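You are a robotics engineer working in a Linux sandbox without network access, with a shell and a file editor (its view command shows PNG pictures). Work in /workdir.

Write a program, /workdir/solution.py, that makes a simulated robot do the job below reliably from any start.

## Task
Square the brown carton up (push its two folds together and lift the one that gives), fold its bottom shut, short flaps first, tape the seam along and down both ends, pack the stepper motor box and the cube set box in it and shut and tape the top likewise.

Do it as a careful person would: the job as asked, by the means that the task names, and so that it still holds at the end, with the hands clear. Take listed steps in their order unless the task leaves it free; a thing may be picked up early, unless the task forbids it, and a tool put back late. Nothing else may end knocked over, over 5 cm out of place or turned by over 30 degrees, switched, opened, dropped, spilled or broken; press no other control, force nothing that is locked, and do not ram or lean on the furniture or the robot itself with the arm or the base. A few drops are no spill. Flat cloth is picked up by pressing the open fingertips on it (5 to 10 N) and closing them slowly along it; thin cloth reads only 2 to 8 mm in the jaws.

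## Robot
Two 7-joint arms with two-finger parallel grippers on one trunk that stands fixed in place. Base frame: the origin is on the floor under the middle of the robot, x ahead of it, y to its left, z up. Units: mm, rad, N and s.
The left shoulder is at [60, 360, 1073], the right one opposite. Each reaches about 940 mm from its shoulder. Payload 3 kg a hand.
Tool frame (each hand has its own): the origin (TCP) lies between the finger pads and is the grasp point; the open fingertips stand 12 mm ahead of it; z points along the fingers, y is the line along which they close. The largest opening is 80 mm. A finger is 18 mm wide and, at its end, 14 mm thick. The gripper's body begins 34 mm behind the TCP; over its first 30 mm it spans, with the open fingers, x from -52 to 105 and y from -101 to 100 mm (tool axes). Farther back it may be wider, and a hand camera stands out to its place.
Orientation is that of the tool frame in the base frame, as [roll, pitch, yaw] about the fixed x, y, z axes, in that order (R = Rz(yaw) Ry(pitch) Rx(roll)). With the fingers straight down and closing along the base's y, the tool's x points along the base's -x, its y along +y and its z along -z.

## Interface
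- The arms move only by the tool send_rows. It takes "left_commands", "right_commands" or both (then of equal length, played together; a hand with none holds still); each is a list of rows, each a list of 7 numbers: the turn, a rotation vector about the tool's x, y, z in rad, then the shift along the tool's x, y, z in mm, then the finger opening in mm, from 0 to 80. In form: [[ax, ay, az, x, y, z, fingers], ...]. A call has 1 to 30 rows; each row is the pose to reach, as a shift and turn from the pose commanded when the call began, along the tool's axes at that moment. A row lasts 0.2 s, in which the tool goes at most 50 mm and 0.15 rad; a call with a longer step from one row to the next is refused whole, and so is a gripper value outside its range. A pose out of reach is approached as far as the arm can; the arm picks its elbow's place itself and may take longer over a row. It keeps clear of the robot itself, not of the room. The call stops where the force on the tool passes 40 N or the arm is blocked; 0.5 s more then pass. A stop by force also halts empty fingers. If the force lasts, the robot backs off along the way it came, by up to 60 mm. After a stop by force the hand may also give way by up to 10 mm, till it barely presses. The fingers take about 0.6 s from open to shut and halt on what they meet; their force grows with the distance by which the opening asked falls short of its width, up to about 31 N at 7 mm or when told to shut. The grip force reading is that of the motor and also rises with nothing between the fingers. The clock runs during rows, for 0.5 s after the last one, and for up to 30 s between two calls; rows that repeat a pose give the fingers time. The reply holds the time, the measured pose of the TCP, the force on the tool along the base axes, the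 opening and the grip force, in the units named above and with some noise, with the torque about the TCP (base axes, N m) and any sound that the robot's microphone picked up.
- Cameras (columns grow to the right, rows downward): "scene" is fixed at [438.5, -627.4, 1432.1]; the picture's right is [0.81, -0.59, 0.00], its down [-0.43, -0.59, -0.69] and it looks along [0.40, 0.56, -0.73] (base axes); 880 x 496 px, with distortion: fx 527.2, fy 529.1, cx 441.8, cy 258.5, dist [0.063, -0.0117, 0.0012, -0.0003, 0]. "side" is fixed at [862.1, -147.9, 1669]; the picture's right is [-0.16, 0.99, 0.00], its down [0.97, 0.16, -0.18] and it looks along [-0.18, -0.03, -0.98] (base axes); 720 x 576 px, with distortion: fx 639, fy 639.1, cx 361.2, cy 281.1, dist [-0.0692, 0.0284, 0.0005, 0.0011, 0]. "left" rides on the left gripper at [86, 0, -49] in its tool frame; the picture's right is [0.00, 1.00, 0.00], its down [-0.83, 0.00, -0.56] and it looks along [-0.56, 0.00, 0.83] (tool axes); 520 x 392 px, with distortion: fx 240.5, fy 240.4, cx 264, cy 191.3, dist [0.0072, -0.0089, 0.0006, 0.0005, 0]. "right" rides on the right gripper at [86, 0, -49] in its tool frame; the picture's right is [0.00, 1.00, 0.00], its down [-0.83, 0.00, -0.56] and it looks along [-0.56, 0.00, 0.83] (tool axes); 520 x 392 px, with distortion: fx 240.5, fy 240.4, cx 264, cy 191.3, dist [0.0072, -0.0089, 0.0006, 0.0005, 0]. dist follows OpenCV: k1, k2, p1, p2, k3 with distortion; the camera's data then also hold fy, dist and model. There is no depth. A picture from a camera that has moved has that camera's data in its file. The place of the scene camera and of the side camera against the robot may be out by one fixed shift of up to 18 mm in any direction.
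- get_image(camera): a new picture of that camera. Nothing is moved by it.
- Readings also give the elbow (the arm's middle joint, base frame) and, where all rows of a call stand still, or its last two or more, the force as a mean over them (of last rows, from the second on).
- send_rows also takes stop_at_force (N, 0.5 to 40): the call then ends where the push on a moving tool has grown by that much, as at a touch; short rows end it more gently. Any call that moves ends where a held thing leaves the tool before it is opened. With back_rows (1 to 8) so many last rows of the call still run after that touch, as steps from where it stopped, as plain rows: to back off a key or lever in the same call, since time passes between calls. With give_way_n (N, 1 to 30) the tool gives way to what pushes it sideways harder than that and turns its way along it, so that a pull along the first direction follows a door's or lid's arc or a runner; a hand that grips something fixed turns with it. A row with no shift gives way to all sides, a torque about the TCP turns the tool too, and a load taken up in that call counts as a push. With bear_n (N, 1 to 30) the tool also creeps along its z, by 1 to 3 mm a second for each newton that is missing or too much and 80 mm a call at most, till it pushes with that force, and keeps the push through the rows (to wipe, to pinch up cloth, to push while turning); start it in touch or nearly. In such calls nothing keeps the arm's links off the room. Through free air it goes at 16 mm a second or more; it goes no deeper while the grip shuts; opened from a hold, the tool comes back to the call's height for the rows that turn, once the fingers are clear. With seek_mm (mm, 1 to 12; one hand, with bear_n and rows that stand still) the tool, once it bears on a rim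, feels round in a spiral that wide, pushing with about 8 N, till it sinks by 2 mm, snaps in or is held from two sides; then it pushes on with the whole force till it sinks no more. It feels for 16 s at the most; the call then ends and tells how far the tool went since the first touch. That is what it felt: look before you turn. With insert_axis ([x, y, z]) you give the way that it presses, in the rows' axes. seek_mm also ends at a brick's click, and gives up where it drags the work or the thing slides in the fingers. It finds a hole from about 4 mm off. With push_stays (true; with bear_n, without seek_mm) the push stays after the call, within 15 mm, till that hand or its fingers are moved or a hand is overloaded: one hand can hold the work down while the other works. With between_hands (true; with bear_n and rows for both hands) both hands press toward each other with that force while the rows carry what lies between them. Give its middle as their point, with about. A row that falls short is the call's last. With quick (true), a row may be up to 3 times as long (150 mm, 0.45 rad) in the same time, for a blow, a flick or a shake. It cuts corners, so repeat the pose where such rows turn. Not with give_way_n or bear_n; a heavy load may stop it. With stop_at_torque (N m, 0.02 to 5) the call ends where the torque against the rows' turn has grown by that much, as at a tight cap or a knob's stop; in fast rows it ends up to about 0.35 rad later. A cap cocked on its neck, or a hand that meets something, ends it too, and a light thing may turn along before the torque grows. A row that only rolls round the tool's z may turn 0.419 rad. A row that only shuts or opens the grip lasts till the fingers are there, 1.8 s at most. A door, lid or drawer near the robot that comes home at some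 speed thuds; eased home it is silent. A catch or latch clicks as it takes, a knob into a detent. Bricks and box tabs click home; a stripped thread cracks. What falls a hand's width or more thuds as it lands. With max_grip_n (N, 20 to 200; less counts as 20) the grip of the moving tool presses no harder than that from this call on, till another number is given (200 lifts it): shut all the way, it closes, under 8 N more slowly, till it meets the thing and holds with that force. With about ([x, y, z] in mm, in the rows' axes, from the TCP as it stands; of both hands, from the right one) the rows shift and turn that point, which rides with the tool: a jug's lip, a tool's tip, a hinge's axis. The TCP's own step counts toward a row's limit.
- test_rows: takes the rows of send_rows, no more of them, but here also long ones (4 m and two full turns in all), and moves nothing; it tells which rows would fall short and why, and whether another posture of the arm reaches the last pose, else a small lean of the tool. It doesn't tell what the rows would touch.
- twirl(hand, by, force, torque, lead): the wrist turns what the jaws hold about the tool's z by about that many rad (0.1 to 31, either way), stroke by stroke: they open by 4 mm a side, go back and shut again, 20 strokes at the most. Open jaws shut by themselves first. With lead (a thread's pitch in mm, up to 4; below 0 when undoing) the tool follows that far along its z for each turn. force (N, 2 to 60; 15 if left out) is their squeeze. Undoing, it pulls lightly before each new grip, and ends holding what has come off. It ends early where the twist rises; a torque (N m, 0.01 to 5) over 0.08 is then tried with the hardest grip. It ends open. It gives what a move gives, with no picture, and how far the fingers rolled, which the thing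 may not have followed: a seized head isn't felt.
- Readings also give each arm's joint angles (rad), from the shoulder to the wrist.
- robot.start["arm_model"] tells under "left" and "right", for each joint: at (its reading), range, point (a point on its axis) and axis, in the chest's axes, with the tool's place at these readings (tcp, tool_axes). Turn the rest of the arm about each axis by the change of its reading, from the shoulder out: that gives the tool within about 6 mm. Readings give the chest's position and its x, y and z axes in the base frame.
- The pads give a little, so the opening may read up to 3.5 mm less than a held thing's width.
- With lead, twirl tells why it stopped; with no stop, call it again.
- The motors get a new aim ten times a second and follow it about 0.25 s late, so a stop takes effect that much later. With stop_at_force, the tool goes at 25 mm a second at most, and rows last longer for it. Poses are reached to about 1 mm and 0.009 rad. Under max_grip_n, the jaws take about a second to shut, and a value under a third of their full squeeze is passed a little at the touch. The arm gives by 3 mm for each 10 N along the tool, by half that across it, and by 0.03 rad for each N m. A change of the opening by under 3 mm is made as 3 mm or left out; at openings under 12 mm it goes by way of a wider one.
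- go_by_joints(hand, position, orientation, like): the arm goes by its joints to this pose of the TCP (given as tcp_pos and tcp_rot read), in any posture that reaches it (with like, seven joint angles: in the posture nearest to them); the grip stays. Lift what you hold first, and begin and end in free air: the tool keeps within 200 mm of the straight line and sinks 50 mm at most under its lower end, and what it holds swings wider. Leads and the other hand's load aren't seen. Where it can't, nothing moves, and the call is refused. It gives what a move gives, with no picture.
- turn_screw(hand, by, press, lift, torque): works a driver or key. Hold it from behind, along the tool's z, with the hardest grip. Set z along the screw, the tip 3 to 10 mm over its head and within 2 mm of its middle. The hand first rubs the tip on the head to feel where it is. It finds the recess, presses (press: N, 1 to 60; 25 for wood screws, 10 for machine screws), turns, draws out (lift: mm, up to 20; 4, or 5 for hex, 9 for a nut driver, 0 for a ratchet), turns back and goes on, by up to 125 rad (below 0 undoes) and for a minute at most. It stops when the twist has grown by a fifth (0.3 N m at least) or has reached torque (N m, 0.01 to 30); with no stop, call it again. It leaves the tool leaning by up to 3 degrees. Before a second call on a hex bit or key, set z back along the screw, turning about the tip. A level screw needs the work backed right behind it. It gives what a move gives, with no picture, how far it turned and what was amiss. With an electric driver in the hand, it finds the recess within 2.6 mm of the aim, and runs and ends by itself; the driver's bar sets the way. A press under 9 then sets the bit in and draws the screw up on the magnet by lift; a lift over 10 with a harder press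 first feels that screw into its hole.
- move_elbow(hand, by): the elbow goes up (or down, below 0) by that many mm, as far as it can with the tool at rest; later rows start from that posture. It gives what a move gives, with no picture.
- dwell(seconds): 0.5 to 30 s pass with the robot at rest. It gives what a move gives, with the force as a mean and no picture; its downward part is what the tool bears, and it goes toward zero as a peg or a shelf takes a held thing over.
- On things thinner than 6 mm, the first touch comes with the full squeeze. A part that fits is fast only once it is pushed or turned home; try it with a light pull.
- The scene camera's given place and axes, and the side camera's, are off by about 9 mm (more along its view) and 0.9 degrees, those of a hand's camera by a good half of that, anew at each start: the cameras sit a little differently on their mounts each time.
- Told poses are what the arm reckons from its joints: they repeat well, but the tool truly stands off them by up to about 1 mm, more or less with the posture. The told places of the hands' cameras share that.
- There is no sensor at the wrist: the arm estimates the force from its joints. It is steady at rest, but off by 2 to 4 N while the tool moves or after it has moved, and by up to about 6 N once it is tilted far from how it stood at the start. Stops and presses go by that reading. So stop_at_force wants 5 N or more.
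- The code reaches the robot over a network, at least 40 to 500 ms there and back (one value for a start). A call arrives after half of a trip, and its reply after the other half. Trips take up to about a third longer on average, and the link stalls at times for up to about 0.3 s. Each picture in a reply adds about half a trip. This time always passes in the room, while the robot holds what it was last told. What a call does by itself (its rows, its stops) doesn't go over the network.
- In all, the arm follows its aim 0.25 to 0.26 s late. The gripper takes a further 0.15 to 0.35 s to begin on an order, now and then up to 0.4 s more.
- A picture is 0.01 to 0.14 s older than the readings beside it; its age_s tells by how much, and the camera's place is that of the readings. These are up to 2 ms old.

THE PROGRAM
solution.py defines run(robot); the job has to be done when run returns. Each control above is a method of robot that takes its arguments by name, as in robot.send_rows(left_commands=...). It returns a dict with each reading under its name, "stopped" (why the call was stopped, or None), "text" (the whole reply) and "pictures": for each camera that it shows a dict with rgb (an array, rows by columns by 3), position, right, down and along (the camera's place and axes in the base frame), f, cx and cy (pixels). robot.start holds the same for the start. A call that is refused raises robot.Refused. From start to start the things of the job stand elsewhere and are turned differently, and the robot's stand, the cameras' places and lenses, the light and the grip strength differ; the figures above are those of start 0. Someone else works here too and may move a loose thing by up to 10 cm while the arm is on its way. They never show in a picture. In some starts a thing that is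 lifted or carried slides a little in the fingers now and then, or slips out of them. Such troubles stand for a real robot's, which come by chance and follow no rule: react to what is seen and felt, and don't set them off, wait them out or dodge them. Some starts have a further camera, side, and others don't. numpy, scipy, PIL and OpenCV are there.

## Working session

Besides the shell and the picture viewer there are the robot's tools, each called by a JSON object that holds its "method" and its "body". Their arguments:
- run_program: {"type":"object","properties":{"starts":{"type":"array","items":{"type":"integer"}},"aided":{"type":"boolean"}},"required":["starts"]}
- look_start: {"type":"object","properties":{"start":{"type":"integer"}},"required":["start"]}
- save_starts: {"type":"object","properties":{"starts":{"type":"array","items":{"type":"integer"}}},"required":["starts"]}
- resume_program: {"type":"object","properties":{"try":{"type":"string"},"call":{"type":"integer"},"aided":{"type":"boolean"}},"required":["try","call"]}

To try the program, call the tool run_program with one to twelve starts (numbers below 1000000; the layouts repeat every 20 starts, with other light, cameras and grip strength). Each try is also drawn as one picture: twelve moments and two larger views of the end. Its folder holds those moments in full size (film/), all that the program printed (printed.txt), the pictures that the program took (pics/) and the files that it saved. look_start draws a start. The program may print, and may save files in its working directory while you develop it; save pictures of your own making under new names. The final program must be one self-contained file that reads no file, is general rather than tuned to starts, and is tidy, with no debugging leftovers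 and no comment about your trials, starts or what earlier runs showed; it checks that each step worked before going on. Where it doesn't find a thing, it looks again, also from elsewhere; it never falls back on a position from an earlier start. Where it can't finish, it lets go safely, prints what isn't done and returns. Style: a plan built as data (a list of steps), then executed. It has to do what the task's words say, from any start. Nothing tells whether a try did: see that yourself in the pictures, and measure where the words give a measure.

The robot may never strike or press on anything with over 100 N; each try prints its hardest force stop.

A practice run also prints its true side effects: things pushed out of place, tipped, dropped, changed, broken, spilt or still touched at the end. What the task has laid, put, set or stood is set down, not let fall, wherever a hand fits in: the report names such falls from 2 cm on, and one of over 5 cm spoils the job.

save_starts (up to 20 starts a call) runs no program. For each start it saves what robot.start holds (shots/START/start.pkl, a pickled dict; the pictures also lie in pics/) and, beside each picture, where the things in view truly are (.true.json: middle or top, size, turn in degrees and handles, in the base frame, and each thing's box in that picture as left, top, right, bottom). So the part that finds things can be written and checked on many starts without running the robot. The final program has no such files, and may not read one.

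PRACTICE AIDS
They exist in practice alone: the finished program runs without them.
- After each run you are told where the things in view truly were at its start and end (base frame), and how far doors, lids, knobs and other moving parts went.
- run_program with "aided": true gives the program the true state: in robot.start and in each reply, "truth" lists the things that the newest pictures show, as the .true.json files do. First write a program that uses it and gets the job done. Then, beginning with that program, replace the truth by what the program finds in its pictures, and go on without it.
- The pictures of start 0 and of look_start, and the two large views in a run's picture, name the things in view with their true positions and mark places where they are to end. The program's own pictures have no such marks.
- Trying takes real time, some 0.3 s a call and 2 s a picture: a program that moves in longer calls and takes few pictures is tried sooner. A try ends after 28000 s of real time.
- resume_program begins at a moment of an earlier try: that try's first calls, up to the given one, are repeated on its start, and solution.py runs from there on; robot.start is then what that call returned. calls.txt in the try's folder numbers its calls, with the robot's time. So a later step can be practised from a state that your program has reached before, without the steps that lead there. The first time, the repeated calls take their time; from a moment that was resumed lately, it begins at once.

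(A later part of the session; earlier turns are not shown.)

```bash
cd /workdir && cat fin/c_vision.py
```

```text
# ---------------------------------------------------------------- seeing

CAMERA_PLACE = np.array([86.0, 0.0, -49.0])     # in the tool frame
CAMERA_AXES = np.column_stack([[0, 1, 0], [-0.8262, 0, -0.5634], [-0.5634, 0, 0.8262]])
CARD_TINT = np.array([0.17, -0.19])             # log(red / green), log(blue / green), less the bench's


def looking(eye, target):
    """The tool pose that has its camera at eye and the target in mid picture, fingers down."""
    along = unit(np.subtract(target, eye))
    right = unit(np.cross(along, -Z))
    R = np.column_stack([right, np.cross(along, right), along]) @ CAMERA_AXES.T
    return pose(eye - R @ CAMERA_PLACE, R)


def orbit(target, azimuth, elevation, distance):
    s, c = sin_cos(elevation)
    return looking(target + distance * (heading(azimuth) * c + Z * s), target)


class Camera:
    """What has been learnt of a hand camera: how it sits on its mount, and its colour cast."""

    def __init__(self):
        self.mount = np.eye(4)
        self.bench_tint = None


class View:
    """One picture of a hand camera."""

    def __init__(self, picture, camera, tool, opening):
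        self.camera, self.tool, self.layers = camera, tool, {}
        self.lens = np.array([[picture['f'], 0, picture['cx']], [0, picture['fy'], picture['cy']], [0, 0, 1]])
        self.told = pose(picture['position'], Rotation.from_matrix(
            np.column_stack([picture['right'], picture['down'], picture['along']])).as_matrix())
        rgb = cv2.undistort(picture['rgb'], self.lens, np.array(picture['dist'], float))
        light = np.log(cv2.GaussianBlur(rgb.astype(np.float32), (0, 0), 0.7) + 4)
        self.tint = light[..., [0, 2]] - light[..., [1]]
        self.light = light.mean(2)
        hidden = cv2.dilate(self.mask(placed(tool, finger_shape(opening))), np.ones((27, 27), np.uint8))
        self.usable = np.pad(1 - hidden[5:-5, 5:-5], 5).astype(np.float32)

    def project(self, points):
        T = self.told @ self.camera.mount
        local = (points - T[:3, 3]) @ T[:3, :3] @ self.lens.T
        return local[..., :2] / np.maximum(local[..., 2:], 8.0)

    def mask(self, parts):
        image = np.zeros(self.light.shape, np.uint8)
        for part in parts:
            corners = np.clip(self.project(part), -3000, 3000)
            cv2.fillConvexPoly(image, cv2.convexHull(np.round(corners * 8).astype(np.int32)), 1, shift=3)
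        return image

    def layer(self, colour):
        """How far each pixel has this colour, from 0 to 1."""
        if colour not in self.layers:
            red, blue = np.moveaxis(self.tint - self.camera.bench_tint, 2, 0)
            brown = (red * CARD_TINT[0] + blue * CARD_TINT[1]) / (CARD_TINT @ CARD_TINT)
            off = np.abs(red * CARD_TINT[1] - blue * CARD_TINT[0]) / (CARD_TINT @ CARD_TINT)
            if colour == 'blue':
                share = self.solid((blue - red > 0.65) & (blue > 0.1 - 0.9 * red), blue - red, 0.09)
            elif colour == 'green':
                share = self.solid((red < -0.2) & (blue < 0.1 - 0.9 * red), -red - blue / 2, 0.06)
            else:
                share = {'card': np.where(off < 0.4 + 0.35 * brown, (brown - 0.1) / 0.9, 0),
                         'bench': 2 - np.hypot(red, blue) / 0.04,
                         'red': (red + blue - 0.15) / 0.6 * (red > 0.2)}[colour]
            self.layers[colour] = np.clip(share, 0, 1).astype(np.float32)
        return self.layers[colour]

    def solid(self, strong, strength, faint):
        """A box's whole face: its strong colour, the thin rims of it round the white labels, and those."""
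        ridges = cv2.morphologyEx(strength.astype(np.float32), cv2.MORPH_TOPHAT, np.ones((7, 7), np.uint8))
        blobs = (strong | (ridges > faint) & (strength > 1.3 * faint) & (self.light > 3.8)).astype(np.uint8)
        count, labels = cv2.connectedComponents(blobs)
        solid = np.zeros(blobs.shape, np.uint8)
        for label in np.flatnonzero(np.bincount(labels[strong], minlength=count) > 15):
            core = np.argwhere(strong & (labels == label))
            points = np.argwhere(labels == label)
            points = points[np.hypot(*(points - core.mean(0)).T) < 1.2 * np.hypot(*np.ptp(core, axis=0))]
            cv2.fillConvexPoly(solid, cv2.convexHull(points[:, ::-1].astype(np.int32)), 1)
        return cv2.GaussianBlur(solid.astype(np.float32), (0, 0), 0.6)


def sample(image, pixels):
    pixels = pixels.astype(np.float32)
    return cv2.remap(image, pixels[..., 0], pixels[..., 1], cv2.INTER_LINEAR, borderValue=0)


def overlap(parts, views, colour):
    """How well the shape covers the colour and no more: 1 where they agree in all the views."""
    hit = size = spill = rim = 0.0
    for view in views:
        inside = view.mask(parts)
        x, y, w, h = cv2.boundingRect(inside)
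        crop = np.s_[max(y - 8, 0):y + h + 8, max(x - 8, 0):x + w + 8]
        inside, usable, share = inside[crop], view.usable[crop], view.layer(colour)[crop]
        around = (cv2.dilate(inside, np.ones((13, 13), np.uint8)) - inside) * usable
        inside = inside * usable
        hit, size = hit + (share * inside).sum(), size + inside.sum()
        spill, rim = spill + (share * around).sum(), rim + around.sum()
    return hit / (size + 30) - 0.5 * spill / (rim + 30)


def search(shape, guess, doubt, views, colour):
    """Roughly fit the numbers of shape(numbers), one at a time, so that the shape covers the colour."""
    votes = [(2 * view.layer(colour) - 1) * view.usable for view in views]

    def worth(values):
        parts = shape(values)
        return (sum(vote[view.mask(parts) > 0].sum() for view, vote in zip(views, votes))
                - 40 * np.sum(np.abs(values - guess) / doubt))

    numbers = guess
    for scale, loose in ((1, 3), (0.3, 3), (1, None), (0.3, None), (0.1, None)):
        for i in np.flatnonzero(doubt[:loose] > 3):
            steps = np.outer(np.linspace(-2, 2, 9) * doubt[i] * scale, np.eye(len(guess))[i])
            numbers = max(numbers + steps, key=worth)
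    return numbers


def outline_matches(parts, view, colour, reach):
    """Points on the shape's outline, each with the nearby edge of the colour along its normal."""
    starts, ends, shares, normals = [], [], [], []
    corners, first = view.project(np.vstack(parts)), 0
    for part in parts:
        ring = first + cv2.convexHull(corners[first:first + len(part)].astype(np.float32), returnPoints=False)[:, 0]
        first += len(part)
        for i, j in zip(ring, np.roll(ring, -1)):
            edge = corners[j] - corners[i]
            count = int(min(np.hypot(*edge) / 4, 150))
            if count:
                starts, ends = starts + [i] * count, ends + [j] * count
                shares += list((np.arange(count) + 0.5) / count)
                normals += [unit([edge[1], -edge[0]])] * count
    if not starts:
        return None
    blend = np.zeros((len(starts), len(corners)))
    blend[np.arange(len(starts)), starts] = 1 - np.array(shares)
    blend[np.arange(len(starts)), ends] = shares
    pixels, normals = view.project(blend @ np.vstack(parts)), np.array(normals)
    steps = np.arange(-reach - 3, reach + 3.1, 0.5)
    lines = pixels[:, None] + steps[:, None] * normals[:, None]
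    inner = sample(view.mask(parts).astype(np.float32), pixels[:, None] + np.array([[2], [4]]) * normals[:, None])
    bell = np.arange(-6, 7) * np.exp(-np.arange(-6, 7) ** 2 / 14)
    drop = cv2.filter2D(sample(view.layer(colour), lines), -1, -bell[None] / bell[7:].sum())
    drop *= cv2.erode(sample(view.usable, lines), np.ones((1, 13), np.uint8)) > 0.99
    best = 6 + np.argmax((drop * (1 - 0.3 * np.abs(steps) / reach))[:, 6:-6], axis=1)
    before, peak, after = (drop[np.arange(len(best)), best + k] for k in (-1, 0, 1))
    offset = steps[best] + np.clip(0.25 * (after - before) / np.maximum(2 * peak - before - after, 1e-4), -0.5, 0.5)
    shown = (inner.max(1) < 0.3) & (sample(view.usable, pixels[:, None])[:, 0] > 0.99)
    found = shown & (peak > 0.35)
    return blend[found], normals[found], (pixels + offset[:, None] * normals)[found], shown.sum()


def align(shape, guess, doubt, views, colour, reaches=(14, 8, 4, 3)):
    """Fit the numbers of shape(numbers) to the views; doubt is how far each may be out.

    Returns the numbers and the share of the outline that lies on an edge of the colour."""
    numbers = guess = np.array(guess, float)
    for reach in reaches:
        parts = shape(numbers)
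        matches = [(view, *m) for view in views for m in [outline_matches(parts, view, colour, reach)] if m]

        def misses(values):
            corners = np.vstack(shape(values))
            return np.concatenate([((view.project(blend @ corners) - edge) * normals).sum(1)
                                   for view, blend, normals, edge, _ in matches] + [np.zeros(0)])

        def cost(values):
            miss = misses(values)
            return np.r_[miss / (1 + (miss / (reach / 5)) ** 2) ** 0.35, (values - guess) / doubt]

        numbers = least_squares(cost, numbers, x_scale=doubt, max_nfev=15).x
    return numbers, (np.abs(misses(numbers)) < 2).sum() / (sum(m[-1] for m in matches) + 10)


class Map:
    """The bench seen from above, on a grid."""

    STEP = 5.0
    xs, ys = np.arange(330, 1150, STEP), np.arange(-850, 600, STEP)

    @classmethod
    def layers(cls, views, colour, height):
        """For each view the colour at this height, and whether the view shows the place."""
        grid = np.stack(np.broadcast_arrays(cls.xs[:, None], cls.ys[None], height), -1)
        pixels = [view.project(grid) for view in views]
        shown = np.array([sample(view.usable, p) > 0.99 for view, p in zip(views, pixels)])
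        return np.array([sample(view.layer(colour), p) for view, p in zip(views, pixels)]) * shown, shown

    @classmethod
    def mean(cls, views, colour, height):
        shares, shown = cls.layers(views, colour, height)
        return (shares.sum(0) / (shown.sum(0) + 0.2)).astype(np.float32)

    @classmethod
    def places(cls, image, parts, yaws, count=4):
        """The likeliest (x, y, yaw) of these parts' footprint in a map, best first."""
        half = int(np.hypot(*np.vstack(parts)[:, :2].T).max() / cls.STEP) + 6
        found = []
        for yaw in yaws:
            inside = np.zeros((2 * half + 1,) * 2, np.uint8)
            for part in placed(pose([0, 0, 0], turn(Z, yaw)), parts):
                cells = np.round(part[:, 1::-1] / cls.STEP + half).astype(np.int32)
                cv2.fillConvexPoly(inside, cv2.convexHull(cells), 1)
            around = cv2.dilate(inside, np.ones((9, 9), np.uint8)) - inside
            score = cv2.filter2D(image, -1, inside / inside.sum() - 0.6 * around / around.sum(),
                                 borderType=cv2.BORDER_CONSTANT)
            for _ in range(count):
                i, j = np.unravel_index(score.argmax(), score.shape)
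                found.append((score[i, j], cls.xs[i], cls.ys[j], yaw))
                cv2.circle(score, (int(j), int(i)), 14, -1, -1)
        chosen = []
        for _, *place in sorted(found, reverse=True):
            if len(chosen) < count and all(np.hypot(place[0] - p[0], place[1] - p[1]) > 60 for p in chosen):
                chosen.append(place)
        return chosen


def bench_tint(views, height):
    """The commonest pale, warm tint in the space before the robot."""
    grid = np.stack(np.meshgrid(np.arange(560, 1000, 6), np.arange(-550, 350, 6), [height]), -1)[:, :, 0]
    tints = np.vstack([sample(v.tint, v.project(grid))[sample(v.usable, v.project(grid)) > 0.99] for v in views])
    counts, reds, blues = np.histogram2d(*tints.T, bins=(26, 28), range=((-0.09, 0.17), (-0.28, 0.0)))
    i, j = np.unravel_index(cv2.GaussianBlur(counts, (0, 0), 1).argmax(), counts.shape)
    return np.median(tints[np.hypot(*(tints - [reds[i], blues[j]]).T) < 0.04], axis=0)


def bench_edges(views, bench):
    """x of the bench's near edge and y of its left end."""
    top = (Map.mean(views, 'bench', bench) > 0.6).astype(np.uint8)
    top = cv2.morphologyEx(top, cv2.MORPH_OPEN, np.ones((5, 5), np.uint8)).astype(bool)
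    columns = top[:, (np.abs(Map.ys) < 300) & top.any(0)]
    near = np.percentile(Map.xs[columns.argmax(0)], 25)
    rows = top[(Map.xs > near) & (Map.xs < near + 280) & top.any(1)]
    return near, np.median(Map.ys[::-1][rows[:, ::-1].argmax(1)])


def find_flat_carton(views, bench):
    """The flat carton or None; its yaw runs from the fold nearer to its slots to the other."""
    def shape(numbers):
        return Carton(bench, *numbers).parts()

    def slot_contrast(x, y, yaw):
        T = pose([x, y, bench + 11], turn(Z, yaw))
        lines = [carry(T, block(np.arange(u - 9, u + 10, 1.5), np.r_[-105:-50:5, 55:110:5], [0])).reshape(13, -1, 3)
                 for u in (-30, 30)]
        contrast = np.zeros(2)
        for view in views:
            pixels = [view.project(line) for line in lines]
            if all(sample(view.usable, p).min() > 0.99 for p in pixels):
                contrast += [np.mean(np.ptp(sample(view.light, p), axis=0)) for p in pixels]
        return contrast

    places = Map.places(Map.mean(views, 'card', bench + 8), shape((0, 0, 0)), range(-180, 0, 4), 2)
    (x, y, yaw), fit = max((align(shape, p, (30, 30, 10), views, 'card') for p in places), key=lambda f: f[1])
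    near, far = slot_contrast(x, y, yaw)
    if fit < 0.3 or overlap(shape((x, y, yaw)), views, 'card') < 0.6 or near == far:
        return None
    place, _ = align(shape, (x, y, wrap(yaw if near > far else yaw + 180)), (10, 10, 3), views, 'card', (5, 3))
    return Carton(bench, *place)


def calibrate(cameras, views, carton):
    """Fit the cameras' mounts and the bench's height to the flat carton, seen from all round."""
    def shape(numbers):
        for camera, mount in zip(cameras, numbers[4:].reshape(-1, 6)):
            camera.mount = pose(mount[:3], Rotation.from_rotvec(np.radians(mount[3:])).as_matrix())
        return Carton(*numbers[:4]).parts()

    guess = np.r_[carton.bench, carton.x, carton.y, carton.yaw, np.zeros(6 * len(cameras))]
    doubt = np.r_[40, 30, 30, 10, np.tile([4, 4, 4, 0.8, 0.8, 0.8], len(cameras))]
    numbers, fit = align(shape, guess, doubt, views, 'card', (20, 14, 8, 5, 3, 3))
    shape(numbers)
    return Carton(*numbers[:4]) if fit > 0.6 else None


def find_carton(views, expected):
    """The carton, lying or standing as expected but anywhere near and with its folds measured, or None."""
    def carton(numbers):
        return replace(expected, x=numbers[0], y=numbers[1], yaw=numbers[2], wall=numbers[3],
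                       flaps=tuple(numbers[4:]))

    def shape(numbers):
        return carton(numbers).parts()

    upright = expected.roll == expected.pitch == 0
    guess = np.r_[expected.x, expected.y, expected.yaw, expected.wall, expected.flaps]
    doubt = np.r_[40, 40, 15, 40 if expected.roll else 0.5 if expected.other_flaps else 6, [45 if upright else 2] * 4]
    rough = search(shape, guess, doubt, views, 'card')
    free, as_expected = (align(shape, start, np.minimum(doubt, 12), views, 'card', (8, 5, 3))
                         for start in (rough, np.r_[rough[:4], guess[4:]]))
    numbers, fit = free if free[1] > as_expected[1] + 0.03 else as_expected
    return carton(numbers) if fit > 0.55 and overlap(shape(numbers), views, 'card') > 0.65 else None


def carton_shift(carton, views):
    """How far, at its ends, the views show the carton to have been moved."""
    def shape(numbers):
        return replace(carton, x=numbers[0], y=numbers[1], yaw=numbers[2]).parts()

    guess = np.array([carton.x, carton.y, carton.yaw])
    shift = search(shape, guess, np.array([30, 30, 10]), views, 'card') - guess
    return np.hypot(*shift[:2]) + abs(np.radians(shift[2])) * LENGTH / 2


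def tape_shown(carton, views):
    """The share of the far end, the seam and the near end that looks unlike the board on both sides of it."""
    mouth, shares = carton.mouth(), []
    down, along = range(-46, -7, 4), range(-94, 95, 4)
    for xs, zs, out in (([103], down, X), (along, [2], Z), ([-103], down, -X)):
        view = max(views, key=lambda v: unit(v.told[:3, 3] - mouth[:3, 3]) @ mouth[:3, :3] @ out)

        def colour(ys):
            pixels = view.project(np.array([carry(mouth, block(xs, [y], zs)) for y in ys]))
            return np.median(np.dstack([sample(view.tint, pixels), 0.4 * sample(view.light, pixels)]), axis=0)

        board = (colour((-48, -44, -40)) + colour((40, 44, 48))) / 2
        shares.append(np.mean(np.linalg.norm(colour((-16, -12, -8, 8, 12, 16)) - board, axis=1) > 0.05))
    return shares


def refit_box(name, box, views, reaches=(14, 8, 4, 3)):
    """The box fitted from about where it is, and how well it then agrees with the views."""
    def shape(numbers):
        return Box(box.level, *numbers, box.size).parts()

    place, fit = align(shape, (box.x, box.y, box.yaw), (40, 40, 60), views, BOX_COLOUR[name], reaches)
    return Box(box.level, *place, box.size), (fit + overlap(shape(place), views, BOX_COLOUR[name])) / 2


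def find_box(name, views, level, where):
    """The box, on whichever face it rests, at a place for which where(x, y) holds; or None."""
    colour, (a, b, c) = BOX_COLOUR[name], BOX_SIZE[name]
    best, score = None, 0.55
    image = Map.mean(views, colour, level + c * 0.6) * where(Map.xs[:, None], Map.ys[None])
    for x, y, _ in Map.places(image, [CORNERS * 28], [0], 3):
        near = [v for v in views if overlap([CORNERS * 15 + [x, y, level + 20]], [v], colour) > 0.05]
        for size, yaw in itertools.product({(a, b, c), (a, c, b), (b, c, a)} if near else (), (0, 45, 90, 135)):
            box, worth = refit_box(name, Box(level, x, y, yaw, size), near, (20, 10, 5, 3))
            worth += 0.03 * (size == (a, b, c))
            if worth > score and where(box.x, box.y):
                best, score = box, worth
    return best


def refit_gun(gun, views):
    """The lying gun fitted from about where it is, and how well it then agrees with the views."""
    upright, bench = gun[2, 2] > 0, gun[2, 3] - GUN_HEIGHT

    def shape(numbers):
        return placed(lying_gun(*numbers, bench, upright), GUN_RED[upright])

    place, fit = align(shape, (*gun[:2, 3], yaw_of(gun[:, 0])), (30, 30, 15), views, 'red')
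    return lying_gun(*place, bench, upright), (fit + overlap(shape(place), views, 'red')) / 2


def find_gun(views, bench):
    """The pose of the tape gun as it lies on the bench, either side up, or None."""
    image = Map.mean(views, 'red', bench + 45)
    guesses = [lying_gun(*place, bench, upright) for upright, parts in GUN_RED.items()
               for place in Map.places(image, placed(lying_gun(0, 0, 0, 0, upright), parts), range(0, 360, 6), 2)]
    gun, worth = max((refit_gun(guess, views) for guess in guesses), key=lambda fit: fit[1])
    return gun if worth > 0.55 else None


def held_handle(view):
    """The gun's handle in the tool frame. It runs right under the camera: its width in each row tells its distance."""
    red = cv2.morphologyEx((view.layer('red') > 0.4).astype(np.uint8), cv2.MORPH_OPEN, np.ones((15, 15), np.uint8))
    labels, rows = cv2.connectedComponents(red)[1], np.arange(60, 270, 3)
    widths = (labels[rows] == 1 + np.bincount(labels[rows].ravel(), minlength=2)[1:].argmax()).sum(1)
    if widths.min() < 30:
        raise Trouble('the tape gun is not in the jaws')
    sharp = (widths < 190) | (rows > 250)
    rays = np.array([[view.lens[0, 2], row, 1] for row in rows[sharp]]) @ np.linalg.inv(view.lens).T
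    back = carry(np.linalg.inv(view.tool) @ view.told @ view.camera.mount,
                 rays * view.lens[0, 0] * HANDLE_WIDTH / widths[sharp, None])
    slope, z = np.polyfit(np.r_[back[:, 0], 0], np.r_[back[:, 2] + HANDLE_HALF_HEIGHT, 0], 1)
    return pose(Z * z, turn(Y, -np.degrees(np.arctan(slope))))
```

```bash
cd /workdir && cat fin/d_arms.py fin/e_job.py
```

```text
# ---------------------------------------------------------------- moving

HANDS = ('left', 'right')
SIDE = {'left': 1, 'right': -1}
SHOULDER = {hand: np.array([60.0, 360.0 * SIDE[hand], 1073.0]) for hand in HANDS}
WRIST_MIDDLE = {'left': -65, 'right': 40}       # the middle of the yaws that each wrist can take
DOWN = leaning(-X)
REST = {hand: pose([500, 360 * SIDE[hand], 1080], DOWN) for hand in HANDS}
EASY_JOINTS = [0.0, -0.3, 0.0, 2.4, 0.0, 1.1, 0.0]


def coordinates(hand, T):
    """A pose as position, tilt from straight down and yaw; a line in these never overwinds the wrist."""
    axis = np.cross(-Z, T[:3, 2])
    tilt = axis * np.arctan2(np.linalg.norm(axis), -T[2, 2]) / (np.linalg.norm(axis) + 1e-9)
    yaw = yaw_of(Rotation.from_rotvec(-tilt).apply(-T[:3, 0]))
    return np.r_[T[:3, 3], np.degrees(tilt), WRIST_MIDDLE[hand] + wrap(yaw - WRIST_MIDDLE[hand])]


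def line(hand, start, end, count):
    """So many poses from just after start to end."""
    return [pose(c[:3], Rotation.from_rotvec(np.radians(c[3:6])).as_matrix() @ turn(Z, c[6]) @ DOWN)
            for c in np.linspace(coordinates(hand, start), coordinates(hand, end), count + 1)[1:]]


def within_arm(hand, T):
    """A first, rough test of reach."""
    return np.linalg.norm(T[:3, 3] - 210 * T[:3, 2] - SHOULDER[hand]) < 790


class Arms:
    """Both arms. A way is a pose or a list of poses; the hands pass those of their ways together."""

    def __init__(self, robot):
        self.robot, self.reply, self.sounds = robot, robot.start, []
        self.aim = {hand: self.at(hand) for hand in HANDS}
        self.grip = {hand: min(max(self.opening(hand), 0), 80) for hand in HANDS}

    def at(self, hand):
        return pose(self.reply[hand + '_tcp_pos'],
                    Rotation.from_euler('xyz', self.reply[hand + '_tcp_rot']).as_matrix())

    def force(self, hand):
        return np.array(self.reply[hand + '_contact_force'])

    def opening(self, hand):
        return self.reply[hand + '_opening']

    def paths(self, ways, step, spin):
        """The ways cut into steps of at most so many mm and degrees."""
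        ways = {hand: way if isinstance(way, list) else [way] for hand, way in ways.items()}
        paths = {hand: [self.aim[hand]] for hand in ways}
        for k in range(max(map(len, ways.values()))):
            legs = {hand: (paths[hand][-1], way[min(k, len(way) - 1)]) for hand, way in ways.items()}
            spans = [coordinates(hand, end) - coordinates(hand, start) for hand, (start, end) in legs.items()]
            count = max(max(np.linalg.norm(d[:3]) / step, (np.linalg.norm(d[3:6]) + abs(d[6])) / spin) for d in spans)
            for hand, leg in legs.items():
                paths[hand] += line(hand, *leg, int(np.ceil(count - 1e-3)))
        return {hand: path[1:] for hand, path in paths.items()}

    def commands(self, paths):
        rows = {}
        for hand, path in paths.items():
            steps = [np.linalg.inv(self.aim[hand]) @ T for T in path]
            rows[hand + '_commands'] = [np.r_[Rotation.from_matrix(T[:3, :3]).as_rotvec(), T[:3, 3],
                                              self.grip[hand]].tolist() for T in steps]
        return rows

    def reaches(self, **ways):
        paths = {hand: path or [self.aim[hand]] for hand, path in self.paths(ways, 250, 45).items()}
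        try:
            return self.robot.test_rows(**self.commands(paths))['text'].startswith('every row is in reach')
        except self.robot.Refused:
            return False

    def move(self, step=40, spin=8, settle=0, grips=None, touch=None, **ways):
        """Follow the ways. With touch (N), stop at such a push and tell whether there was one."""
        self.grip.update(grips or {})
        paths = self.paths(ways, step, spin)
        for hand, path in paths.items():
            path += (path or [self.aim[hand]])[-1:] * settle
        for first in range(0, max(map(len, paths.values())), 30):
            part = {hand: path[first:first + 30] for hand, path in paths.items()}
            self.hear(self.robot.send_rows(**self.commands(part), **({'stop_at_force': touch} if touch else {})))
            stopped = self.reply['stopped'] or ('out of reach' in self.reply['text'] and 'a pose is out of reach')
            if stopped:
                self.aim.update({hand: self.at(hand) for hand in paths})
                if touch and 'as was asked' in stopped:
                    return True
                raise Trouble(stopped.split(';')[0])
            self.aim.update({hand: path[-1] for hand, path in part.items()})
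        return False

    def hear(self, reply):
        self.reply = reply
        self.sounds += [word for text in reply['text'].split('\n') if text.startswith('heard')
                        for word in text.replace(',', ' ').split()[1:]]

    def jaws(self, **grips):
        self.move(settle=5, grips=grips, **{hand: self.aim[hand] for hand in grips})

    def wait(self, seconds):
        self.hear(self.robot.dwell(seconds=seconds))

    def ease(self, hand, T):
        """Take an easy posture at this pose, which also makes the aim exact again."""
        try:
            self.hear(self.robot.go_by_joints(
                hand=hand, position=T[:3, 3].tolist(), like=EASY_JOINTS,
                orientation=Rotation.from_matrix(T[:3, :3]).as_euler('xyz').tolist()))
        except self.robot.Refused:
            return
        self.aim[hand] = self.at(hand) if self.reply['stopped'] else T


# ---------------------------------------------------------------- the job's state, and looking for things

WIDE_LOOKS = [{'left': looking([470, 230, 1190], [740, 130, 740]), 'right': looking([470, -330, 1190], [740, -400, 740])},
              {'left': looking([600, 330, 1230], [700, -50, 740]), 'right': looking([600, -330, 1230], [720, -120, 740])},
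              {'left': looking([560, 150, 1230], [720, 300, 740]), 'right': looking([560, -450, 1230], [780, -600, 740])}]
ROUND_LOOKS = [((145, 55, 420), (-135, 55, 420)), ((125, 70, 400), (-115, 38, 400)), ((120, 55, 280), (-85, 52, 340)),
               ((85, 52, 340), (-110, 74, 400)), ((105, 38, 400), (-125, 56, 280))]
CLOSE_LOOKS = [(0, 58, 300), (0, 48, 380), (-40, 55, 360), (40, 55, 360)]
CARTON_LOOKS = [((130, 50, 340), (-60, 50, 340)), ((145, 38, 380), (-66, 36, 330)), ((110, 55, 420), (-120, 55, 420))]


class Job:
    """The robot, and what is known of the bench and the things on it."""

    def __init__(self, robot):
        self.arms = Arms(robot)
        self.cameras = {hand: Camera() for hand in HANDS}
        self.bench, self.near_edge, self.left_end = 750.0, None, None
        self.carton, self.gun, self.boxes, self.views = None, None, {}, []
        self.carton_maybe = []          # other ways in which it may lie, should it fall
        self.gun_home = None            # where the gun lay before it was touched
        self.gun_hold = None            # the tool's pose in the gun's frame, while taping
        self.handle_taken = None        # how its handle looked in the jaws at first

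    def station(self):
        """(x, y, yaw) at which both hands can work on the standing carton."""
        return max(685, self.near_edge + 90), -70, -14

    def on_bench(self, x, y):
        return (np.abs(x - self.near_edge - 270) < 280) & (np.abs(self.left_end - 440 - y) < 450)

    def headroom(self):
        return max([self.bench + 110] + [highest(c.parts()) + 20 for c in [self.carton] + self.carton_maybe if c])

    def high(self, T, hang=0):
        """This pose, raised till the hand, and what hangs that far under it, clears everything."""
        low = min(lowest(placed(T, hand_shape(80))), T[2, 3] - hang)
        return moved(T, Z * max(self.headroom() - low, 0))

    def over(self, hand, goal, hang=0):
        """A way straight up, over everything and straight down."""
        start = self.arms.aim[hand]
        return [self.high(T, hang) for T in [start] + line(hand, start, goal, 4)] + [goal]

    def reaches(self, **goals):
        return self.arms.reaches(**{hand: self.over(hand, goal) for hand, goal in goals.items()})

    def travel(self, grips=None, **goals):
        self.arms.move(**{hand: self.high(self.arms.aim[hand]) for hand in goals})
        self.arms.move(grips=grips, settle=1, **{hand: self.over(hand, goal) for hand, goal in goals.items()})

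    def rest(self, *hands):
        self.travel(grips=dict.fromkeys(hands, 80), **{hand: REST[hand] for hand in hands})

    def view(self, hand):
        picture = self.arms.robot.get_image(camera=hand)['pictures'][hand]
        return View(picture, self.cameras[hand], self.arms.at(hand), self.arms.opening(hand))

    def look(self, poses):
        """Pictures from these poses, or from one of them where the arms can't take both."""
        for hands in dict.fromkeys([tuple(poses), *zip(poses)]):
            goals = {hand: poses[hand] if hand in hands else REST[hand] for hand in HANDS}
            if self.reaches(**goals):
                self.travel(grips=dict.fromkeys(hands, 80), **goals)
                self.views = [self.view(hand) for hand in hands]
                return self.views
        return []

    def seek(self, name, find, looks):
        """Look from one place after another till the thing is found."""
        for poses in looks + WIDE_LOOKS:
            views = self.look(poses)
            found = find(views) if views else None
            if found is not None:
                return found
        raise Trouble(f'the {name} is not to be seen')

    def come_to_carton(self, grips, **goals):
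        """Go near the carton and see that it is still there."""
        self.travel(grips=grips, **goals)
        if carton_shift(self.carton, [self.view(hand) for hand in goals]) > 14:
            raise Trouble('the carton is not where it was')

    def close_looks(self, hand, target):
        azimuth = yaw_of(SHOULDER[hand] - target)
        poses = [orbit(target, azimuth + off, *rest) for off, *rest in CLOSE_LOOKS]
        return [{hand: T} for T in poses if within_arm(hand, T)]

    def see_carton(self, skip=0, **expected):
        """Measure the carton, which is expected to have changed so."""
        def find(views):
            found = filter(None, (find_carton(views, guess) for guess in [old] + self.carton_maybe))
            return max(found, key=lambda carton: overlap(carton.parts(), views, 'card'), default=None)

        old = self.carton = replace(self.carton, **expected)
        target = np.array([old.x, old.y, (self.bench + highest(old.parts())) / 2])
        looks = [{hand: orbit(target, *angles) for hand, angles in zip(HANDS, pair)} for pair in CARTON_LOOKS[skip:]]
        self.carton, self.carton_maybe = self.seek('carton', find, looks), []
        return self.carton

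    def check_carton(self, complaint, good, **expected):
        """Measure the carton after a step; if it seems not good, look again from elsewhere before complaining."""
        if not any(good(self.see_carton(skip, **expected)) for skip in (0, 1)):
            raise Trouble(complaint)

    def see_box(self, name):
        old = self.boxes[name]
        looks = self.close_looks('left' if old.y > -30 else 'right', np.array([old.x, old.y, self.bench + 20]))
        self.boxes[name] = self.seek(name, lambda views: find_box(name, views, self.bench, self.on_bench), looks)
        return self.boxes[name]

    def see_gun(self):
        looks = self.close_looks('right', carry(self.gun, [-40, 0, 0]))
        self.gun = self.seek('tape gun', lambda views: find_gun(views, self.bench), looks)
        return self.gun


def survey(job):
    """Find the flat carton and the gun, set the cameras right on the carton, then find the bench's edges and the boxes."""
    views = []

    def flat_carton(more):
        views.extend(more)
        for camera in job.cameras.values():
            camera.bench_tint = bench_tint([v for v in views if v.camera is camera] or views, job.bench)
        return find_flat_carton(views, job.bench)

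    def in_views(name, find):
        found = find(views)
        return job.seek(name, find, []) if found is None else found

    rough = job.seek('flat carton', flat_carton, [])
    job.gun = in_views('tape gun', lambda some: find_gun(some, job.bench))
    if flat_distance(job.gun[:3, 3], SHOULDER['right']) > 950:
        raise Trouble('the tape gun lies out of reach')
    middle = np.array([rough.x, rough.y, job.bench])
    left_middle = np.array([690, max(rough.y, -60), job.bench])
    for left, right in ROUND_LOOKS:
        views += job.look({'left': looking(carry(orbit(left_middle, *left), CAMERA_PLACE), (left_middle + middle) / 2),
                           'right': orbit(np.minimum(middle, [730, np.inf, np.inf]), *right)})
    job.carton = calibrate(list(job.cameras.values()), views, rough)
    if job.carton is None:
        raise Trouble('the pictures of the flat carton do not agree')
    job.bench = job.carton.bench
    job.near_edge, job.left_end = bench_edges(views, job.bench)
    for name in BOX_SIZE:
        job.boxes[name] = in_views(name, lambda some: find_box(name, some, job.bench, job.on_bench))
```

```bash
cd /workdir && cat fin/f_boxes.py fin/g_carton.py
```

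```text
# ---------------------------------------------------------------- the two boxes

def obstacles(job, name):
    """The bench, the things on it but this box, and all that may stand at its back."""
    back = max(job.near_edge + 310, job.boxes[name].x + 65)
    others = [box for other, box in job.boxes.items() if other != name]
    return ([block((job.near_edge, 1400), (-900, 900), (0, job.bench)), block((back, 1400), (-900, 180), (0, 1300))]
            + job.carton.parts() + placed(job.gun, GUN_BODY) + [part for box in others for part in box.parts()])


def free(job, name, grip, box):
    """Whether the open hand at this grip, and the box at this place, keep clear of everything."""
    around = obstacles(job, name)
    return (clearance(placed(grip, hand_shape(80)), around + box.parts()) > 4
            and clearance(box.parts(), around[1:]) > 0)


def shifting_grips(box):
    """Grips in the box's frame, upright ones first; the leaning ones reach farther."""
    for lean, quarter in itertools.product((0, 20, -30, -45, -55), range(4)):
        side, (along, across) = heading(90 * quarter), box.size[:2][::-1 if quarter % 2 else 1]
        if across < 72:
            place = side * np.clip(lean / 30, -1, 1) * (along / 2 - 16) + Z * max(box.size[2] - 14, 21)
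            yield pose(place, leaning(side, lean))


def come_to_box(job, hand, name, hover, opening):
    """Go over the box and see that it is still there."""
    box = job.boxes[name]
    job.travel(grips={hand: 80}, **{hand: hover})
    seen, worth = refit_box(name, box, [job.view(hand)])
    if worth < 0.55 or flat_distance((seen.x, seen.y), (box.x, box.y)) > 12 or abs(seen.yaw - box.yaw) > 10:
        raise Trouble(f'the {name} is not where it was')
    job.boxes[name], job.arms.grip[hand] = seen, opening
    return seen


def take_box(job, hand, name, grip):
    """Take the box by a grip that is given in its frame."""
    arms, box = job.arms, job.boxes[name]
    seen = come_to_box(job, hand, name, moved(box.frame() @ grip, 70 * Z), 80)
    arms.move(**{hand: moved(seen.frame() @ grip, 55 * Z)})
    if arms.move(step=5, touch=12, **{hand: seen.frame() @ grip}):
        raise Trouble(f'the fingers met something over the {name}')
    arms.jaws(**{hand: 0})
    if abs(arms.opening(hand) + 1 - np.abs(grip[:3, 1]) @ box.size) > 6:
        raise Trouble(f'the grip on the {name} is bad')


def carry_box(job, hand, name, way, **how):
    """Move the held box; if it is lost, note where to look for it."""
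    width = job.arms.opening(hand)
    try:
        job.arms.move(settle=1, **how, **{hand: way})
        if job.arms.opening(hand) < width - 8:
            raise Trouble(f'the {name} has left the fingers')
    finally:
        x, y, _ = job.arms.at(hand)[:3, 3]
        job.boxes[name] = replace(job.boxes[name], x=x, y=y)


def stowed(job, name):
    box = job.boxes[name]
    return (job.left_end - 75 < box.y < job.left_end - 25 and box.x < 815 and abs(wrap(box.yaw, 180)) < 20)


def places_for(job, hand, name):
    """Where to put a box: along the bench's left end or, failing that, nearer to the left hand."""
    box = job.boxes[name]
    xs = sorted(np.linspace(job.near_edge + 55, 795, 5), key=lambda x: -abs(x - (job.near_edge + 850) / 2))
    ends = [replace(box, x=x, y=job.left_end - 48, yaw=yaw) for x in xs for yaw in (0, 180)] * (hand == 'left')
    now = flat_distance((box.x, box.y), SHOULDER['left'])
    between = [replace(box, x=x, y=y) for y in range(200, -41, -40) for x in xs
               if flat_distance((x, y), SHOULDER['left']) < min(now - 40, 750)]
    return [place for place in ends + between
            if all(flat_distance((place.x, place.y), (other.x, other.y)) > 115
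                   for key, other in job.boxes.items() if key != name)]


def shift_box(job, name):
    """Move the box to or toward its waiting place, if a hand can; tell whether one could."""
    box, arms = job.boxes[name], job.arms
    job.rest(*HANDS)
    for hand, grip in itertools.product(HANDS, shifting_grips(box)):
        start = box.frame() @ grip
        way = job.over(hand, moved(start, 70 * Z)) + [start]
        if not (within_arm(hand, start) and free(job, name, start, box) and arms.reaches(**{hand: way})):
            continue
        for place in places_for(job, hand, name):
            end = place.frame() @ grip
            if not (within_arm(hand, end) and free(job, name, end, place)):
                continue
            path, around = line(hand, start, end, 10), obstacles(job, name)[2:]
            load = hand_shape(80) + placed(np.linalg.inv(start), box.parts())
            lift = next((rise for rise in (20, 45, 70, 100) if all(
                clearance(placed(moved(T, rise * Z), load), around) > 8 for T in path)), job.headroom() - job.bench)
            across = [moved(start, lift * Z), moved(end, lift * Z), moved(end, 8 * Z)]
            if arms.reaches(**{hand: way + across + [end]}):
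                take_box(job, hand, name, grip)
                carry_box(job, hand, name, [moved(arms.aim[hand], lift * Z)] + across[1:], step=25)
                carry_box(job, hand, name, moved(end, Z), step=4)
                arms.jaws(**{hand: 80})
                job.boxes[name] = place
                job.see_box(name)
                return True
    return False


def draw_box_nearer(job, name):
    """Press on a box that no grip reaches and slide it toward the left hand; tell whether a hand could."""
    box, arms = job.boxes[name], job.arms
    top = carry(box.frame(), Z * box.size[2])
    for lean, inset, hand, off in itertools.product((35, 44), (0, 10, 20), HANDS, (-25, 0, -60, 25)):
        side = heading(yaw_of(SHOULDER[hand] - top))
        start = fingertip(top + inset * side, leaning(side, lean), 1)
        pull = 100 * heading(yaw_of(SHOULDER['left'] - top) + off)
        places = [replace(box, x=box.x + share * pull[0], y=box.y + share * pull[1]) for share in (0, 0.5, 1)]
        way = [moved(start, -8 * Z), moved(start, pull - 8 * Z)]
        if (all(free(job, name, moved(start, 6 * Z + share * pull), place) for share, place in zip((0, 0.5, 1), places))
                and within_arm(hand, start) and arms.reaches(**{hand: job.over(hand, start) + way})):
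            come_to_box(job, hand, name, moved(start, 50 * Z), 0)
            arms.move(step=6, settle=2, **{hand: way[0]})
            arms.move(step=10, settle=2, **{hand: way[1]})
            job.boxes[name] = places[-1]
            job.see_box(name)
            return True
    return False


def stow_boxes(job):
    """Set both boxes down along the bench's left end, where they are out of the way."""
    for name in job.boxes:
        job.see_box(name)
    for _ in range(6):
        astray = sorted((name for name in job.boxes if not stowed(job, name)), key=lambda name: -job.boxes[name].y)
        if not astray:
            return
        if not any(move(job, name) for move in (shift_box, draw_box_nearer) for name in astray):
            raise Trouble('no hand can take the ' + ' or the '.join(astray))
    raise Trouble('the boxes are still in the way')


def box_inside(job, name):
    """The box on the carton's floor, seen from above, or None."""
    carton = job.carton
    s, c = sin_cos(carton.yaw)

    def within(x, y):
        x, y = x - carton.x, y - carton.y
        return (np.abs(c * x + s * y) < LENGTH / 2) & (np.abs(c * y - s * x) < WIDTH / 2)

    views = job.look({'left': orbit(carry(carton.mouth(), -60 * Z), carton.yaw + 40, 83, 280)})
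    return find_box(name, views, job.bench + 8, within) if views else None


def pack(job, name, end):
    """Lower the box into this end (1 far, -1 near) of the carton, with the camera toward the other.

    The hand's body comes to rest on the long flaps, so a low box is held by one end and goes in aslant."""
    arms = job.arms
    if box_inside(job, name):
        return
    for _ in range(3):
        box = job.see_box(name)
        job.rest(*HANDS)
        offset, lean = (5, 0) if box.size[2] > 45 else (box.size[0] / 2 - 14, 18)
        grips = [fingertip(side * offset + Z * (box.size[2] - 12.5), leaning(side, lean)) for side in (X, -X)]
        grips = [grip for grip in grips if free(job, name, box.frame() @ grip, box) and job.reaches(left=box.frame() @ grip)]
        if grips or not shift_box(job, name):
            break
    if not grips:
        raise Trouble(f'the left hand cannot take the {name}')
    mouth = job.carton.mouth()
    inside = mouth @ pose([end * (43 - offset), 0, 0], leaning(-end * X))
    take_box(job, 'left', name, max(grips, key=lambda grip: (box.frame() @ grip)[:3, 0] @ inside[:3, 0]))
    carry_box(job, 'left', name, job.over('left', moved(inside, 20 * Z), hang=box.size[2] + 15), step=30)
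    carry_box(job, 'left', name, moved(inside, -39 * Z), step=6)
    arms.jaws(left=min(arms.opening('left') + 20, 80))
    arms.move(left=moved(inside, 30 * Z), step=15)
    packed = box_inside(job, name)
    if not packed:
        raise Trouble(f'the {name} is not seen in the carton')
    job.boxes[name] = packed


# ---------------------------------------------------------------- squaring, standing and turning the carton

# Each stage of squaring: the rise of the lower wall and of the short wall beside it, the squeeze
# (mm a hand), the lean of the left and of the right hand, and the lift off the bench.
OPENING = [(0, 0, 14, 0, 0, 0), (4, 0, 14, 0, 0, 0), (10, 0, 10, 0, 0, 0), (18, 0, 5, 0, 0, 0)]
BENDING = [(18, 12, 3, 0, 0, 2), (20, 25, 2, 5, 0, 2), (24, 36, 1, 10, 0, 3), (28, 47, 0, 15, 0, 3),
           (32, 58, 0, 20, 0, 3), (35, 70, 0, 25, 5, 3), (38, 82, 0, 30, 8, 3), (40, 93, 0, 36, 10, 3)]
EASING = [(38, 82, 0, 30, 8, 3), (33, 67, 0, 28, 5, 1), (20, 70, 0, 26, 5, 0), (8, 76, 0, 24, 5, 0),
          (0, 78, 0, 22, 5, 0)]


def slide_flat_carton(job):
    """Press on the flat carton and slide it to where it lies across, with a fold before each hand."""
    arms = job.arms
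    goal = np.array([max(job.near_edge + 110, 712), min(job.left_end - 210, 90) - 170])
    for _ in range(8):
        carton = job.see_carton()
        spin = wrap(-90 - carton.yaw)
        if carton.wall > 15 or flat_distance((carton.x, carton.y), goal) < 12 and abs(spin) < 4:
            return
        pivot = (job.near_edge + 100, goal[1]) if abs(spin) > 40 else goal
        half = np.clip(0.65 * spin, -75, 75)        # more than half, as the fingers slip
        places = [((carton.x, carton.y), -half), (pivot, -half), (pivot, half), (goal, half)]
        way = [fingertip([*place, job.bench + 3], leaning(heading(yaw + 200))) for place, yaw in places]
        job.rest('left')
        job.come_to_carton({'right': 80}, right=moved(way[0], 35 * Z))
        unloaded = arms.force('right')[2]
        arms.move(right=way[0], step=5, settle=2)
        if arms.force('right')[2] - unloaded < 6:
            raise Trouble('the fingers do not bear on the carton')
        arms.move(right=way, step=12, spin=4, settle=2)
        job.carton = replace(carton, x=goal[0], y=goal[1], yaw=-90)
    raise Trouble('the carton does not slide into place')


def feel_bench(job, hand, T):
    """How much higher than reckoned this hand meets the bench with its fingertips at T."""
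    job.arms.move(**{hand: moved(T, 6 * Z)}, step=15, settle=2)
    job.arms.move(**{hand: moved(T, -6 * Z)}, step=2, settle=3)
    met = job.arms.at(hand)[2, 3] - T[2, 3]
    job.arms.move(**{hand: moved(T, (met + 3) * Z)}, step=6)
    if abs(met) > 4.5:
        raise Trouble(f'the {hand} hand does not meet the bench beside the carton')
    return met


def square(job):
    """Push the folds together, lift the one that gives, and bend the walls well past square so that they stay."""
    arms, carton = job.arms, job.carton
    way = heading(carton.yaw)
    corner = np.array([carton.x, carton.y, job.bench]) + way * (LENGTH / 2 - WIDTH / 2 * sin_cos(carton.wall)[1])
    level = dict.fromkeys(HANDS, 0.0)

    def poses(low_rise, high_rise, squeeze, left_lean, right_lean, lift):
        low = corner - LENGTH * (way * sin_cos(low_rise)[1] - Z * sin_cos(low_rise)[0])
        high = corner + WIDTH * (way * sin_cos(high_rise)[1] + Z * sin_cos(high_rise)[0])
        push, heel = squeeze * unit(high - low), 18 * sin_cos(left_lean)[0] * (low_rise < 3)
        return {'left': fingertip(low + push + Z * (lift + heel + level['left']), leaning(-way, left_lean), -1),
                'right': fingertip(high - push + Z * (lift + level['right']), leaning(way, right_lean), -1)}

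    def follow(stages, step):
        arms.move(step=step, settle=2, **{hand: [poses(*stage)[hand] for stage in stages] for hand in HANDS})

    flat = carton.wall < 15
    start = poses(0, 0 if flat else carton.wall, -14, 0, 0, 0 if flat else -4)
    start['left'] = poses(0, 0, -14, 0, 0, 0)['left']
    job.come_to_carton(dict.fromkeys(HANDS, 50), **{hand: moved(T, 40 * Z) for hand, T in start.items()})
    for hand in HANDS if flat else ['left']:
        level[hand] = feel_bench(job, hand, start[hand]) + 0.7
    arms.move(step=6, settle=2, **{hand: moved(T, level[hand] * Z) for hand, T in start.items()})
    if flat:
        follow(OPENING[:2], 3)
        follow(OPENING[2:], 4)
    else:
        follow([(0, carton.wall, 3, 0, 0, 0)], 3)
    follow([stage for stage in BENDING if stage[0] + stage[1] > carton.wall + 10], 8)
    arms.wait(20)
    follow(EASING, 8)
    arms.move(left=moved(arms.aim['left'], 3 * Z - 20 * way), right=moved(arms.aim['right'], 45 * way), step=20)
    x, y, _ = corner - way * (LENGTH / 2 - WIDTH / 2 * sin_cos(77)[1])
    job.check_carton('the carton has not stayed square', lambda seen: seen.wall > 65, x=x, y=y, wall=77)


def stand(job):
    """Take the lying carton by its upper bottom flap and stand it on its top flaps."""
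    arms, lying = job.arms, job.carton
    x, y, yaw = job.station()
    s, c = sin_cos(lying.wall)
    if lying.roll == 0:
        return

    def grip(bend):
        """The hand comes aslant, so it bends the flap outward; in the air most of that springs back."""
        crease = pose([WIDTH / 2 * c, WIDTH / 2 * s + BOARD / 2, LONG_HINGE], turn(X, -bend))
        return crease @ pose(Z * (FLAP - 18), facing(-Z, X))

    start, end = lying.frame() @ grip(24), replace(lying, x=x + 9, y=y - 17, yaw=yaw + 180, roll=0).frame() @ grip(8)
    job.rest('left')
    job.come_to_carton({'right': 80}, right=start @ pose(-50 * Z))
    if arms.move(right=start, step=5, touch=10):
        raise Trouble('the fingers met the carton on the way to its flap')
    arms.jaws(right=0)
    if not 0.8 < arms.opening('right') < 8:
        raise Trouble('the fingers have missed the flap')
    load = placed(np.linalg.inv(grip(8)), lying.shape())
    way = [moved(T, Z * (job.bench + 18 - lowest(placed(T, load)))) for T in [start] + line('right', start, end, 8)]
    for held in [T @ np.linalg.inv(grip(8)) for T in way[2::2]]:
        place = dict(x=held[0, 3], y=held[1, 3], yaw=yaw_of(held[:, 0]))
        job.carton_maybe += [replace(lying, **place), replace(lying, **place | dict(roll=0, yaw=wrap(place['yaw'], 180)))]
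    arms.move(right=way, step=30)
    arms.move(right=moved(end, 3 * Z), step=6, settle=2)
    arms.jaws(right=40)
    job.carton_maybe = []
    job.see_carton(x=x, y=y, yaw=yaw, roll=0, wall=86)


def roll_carton(job, goal, hold, rolls):
    """Clamp the carton by its long walls, at hold in its frame, and set it down as goal is.

    Rolls are the turns of the hands about the line between them at the start."""
    arms, carton = job.arms, job.carton
    shape, pitch = carton.shape(), goal.pitch - carton.pitch
    start, end = carry(carton.frame(), hold), carry(goal.frame(), hold)

    def clamp(hand, share, gap, lift=0):
        between = replace(carton, yaw=carton.yaw + share * (goal.yaw - carton.yaw), pitch=carton.pitch + share * pitch)
        across, middle = between.axes()[:, 1], start + share * (end - start)
        middle[2] = job.bench + lift - lowest([(part - hold) @ between.axes().T for part in shape])
        rotation = turn(across, rolls[hand] + share * pitch) @ leaning(SIDE[hand] * across, 50)
        return fingertip(middle + SIDE[hand] * (WIDTH / 2 + BOARD + gap) * across, rotation, -1)

    def follow(stages, **how):
        arms.move(**how, **{hand: [clamp(hand, *stage) for stage in stages] for hand in HANDS})

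    job.come_to_carton(dict.fromkeys(HANDS, 28), **{hand: clamp(hand, 0, 60, 10) for hand in HANDS})
    follow([(0, 12)], step=20, settle=2)
    unloaded = arms.force('left') - arms.force('right')
    follow([(0, -6)], step=4, settle=3)
    if (arms.force('left') - arms.force('right') - unloaded) @ carton.axes()[:, 1] < 10:
        raise Trouble('the hands do not clamp the carton')
    job.carton_maybe = [replace(goal, pitch=goal.pitch % 360)]
    follow([(0, -6, 12)], step=4)
    follow([(share, -6, 12) for share in np.linspace(0, 1, 10)], step=15, spin=5, settle=2)
    follow([(1, -6)], step=3, settle=2)
    follow([(1, 5)], step=3)
    follow([(1, 50)])
    job.carton, job.carton_maybe = job.carton_maybe[0], [carton]
    job.see_carton()


def centre_carton(job):
    """Bring the standing carton back to the station if it has strayed."""
    x, y, yaw = job.station()
    if flat_distance((job.carton.x, job.carton.y), (x, y)) > 16 or abs(job.carton.yaw - yaw) > 5:
        roll_carton(job, replace(job.carton, x=x, y=y, yaw=yaw), np.zeros(3), {'left': -10, 'right': 5})


def turn_over(job):
    """Roll the carton onto its end, then onto its taped bottom."""
    x, y, yaw = job.station()
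    if job.carton.other_flaps == 0:
        job.carton = replace(job.carton, flaps=(0, 0, 0, 0), other_flaps=90, wall=90, pitch=180)
    if job.carton.pitch == 180:
        roll_carton(job, replace(job.carton, x=x + 10, y=-45, yaw=-4, pitch=270), -2.4 * Z, {'left': -55, 'right': -35})
    if job.carton.pitch == 270:
        roll_carton(job, replace(job.carton, x=x - 6, y=y + 6, yaw=yaw, pitch=360), 22.6 * Z, {'left': -60, 'right': -52})
    if job.carton.pitch:
        raise Trouble('the carton has not rolled over')
```

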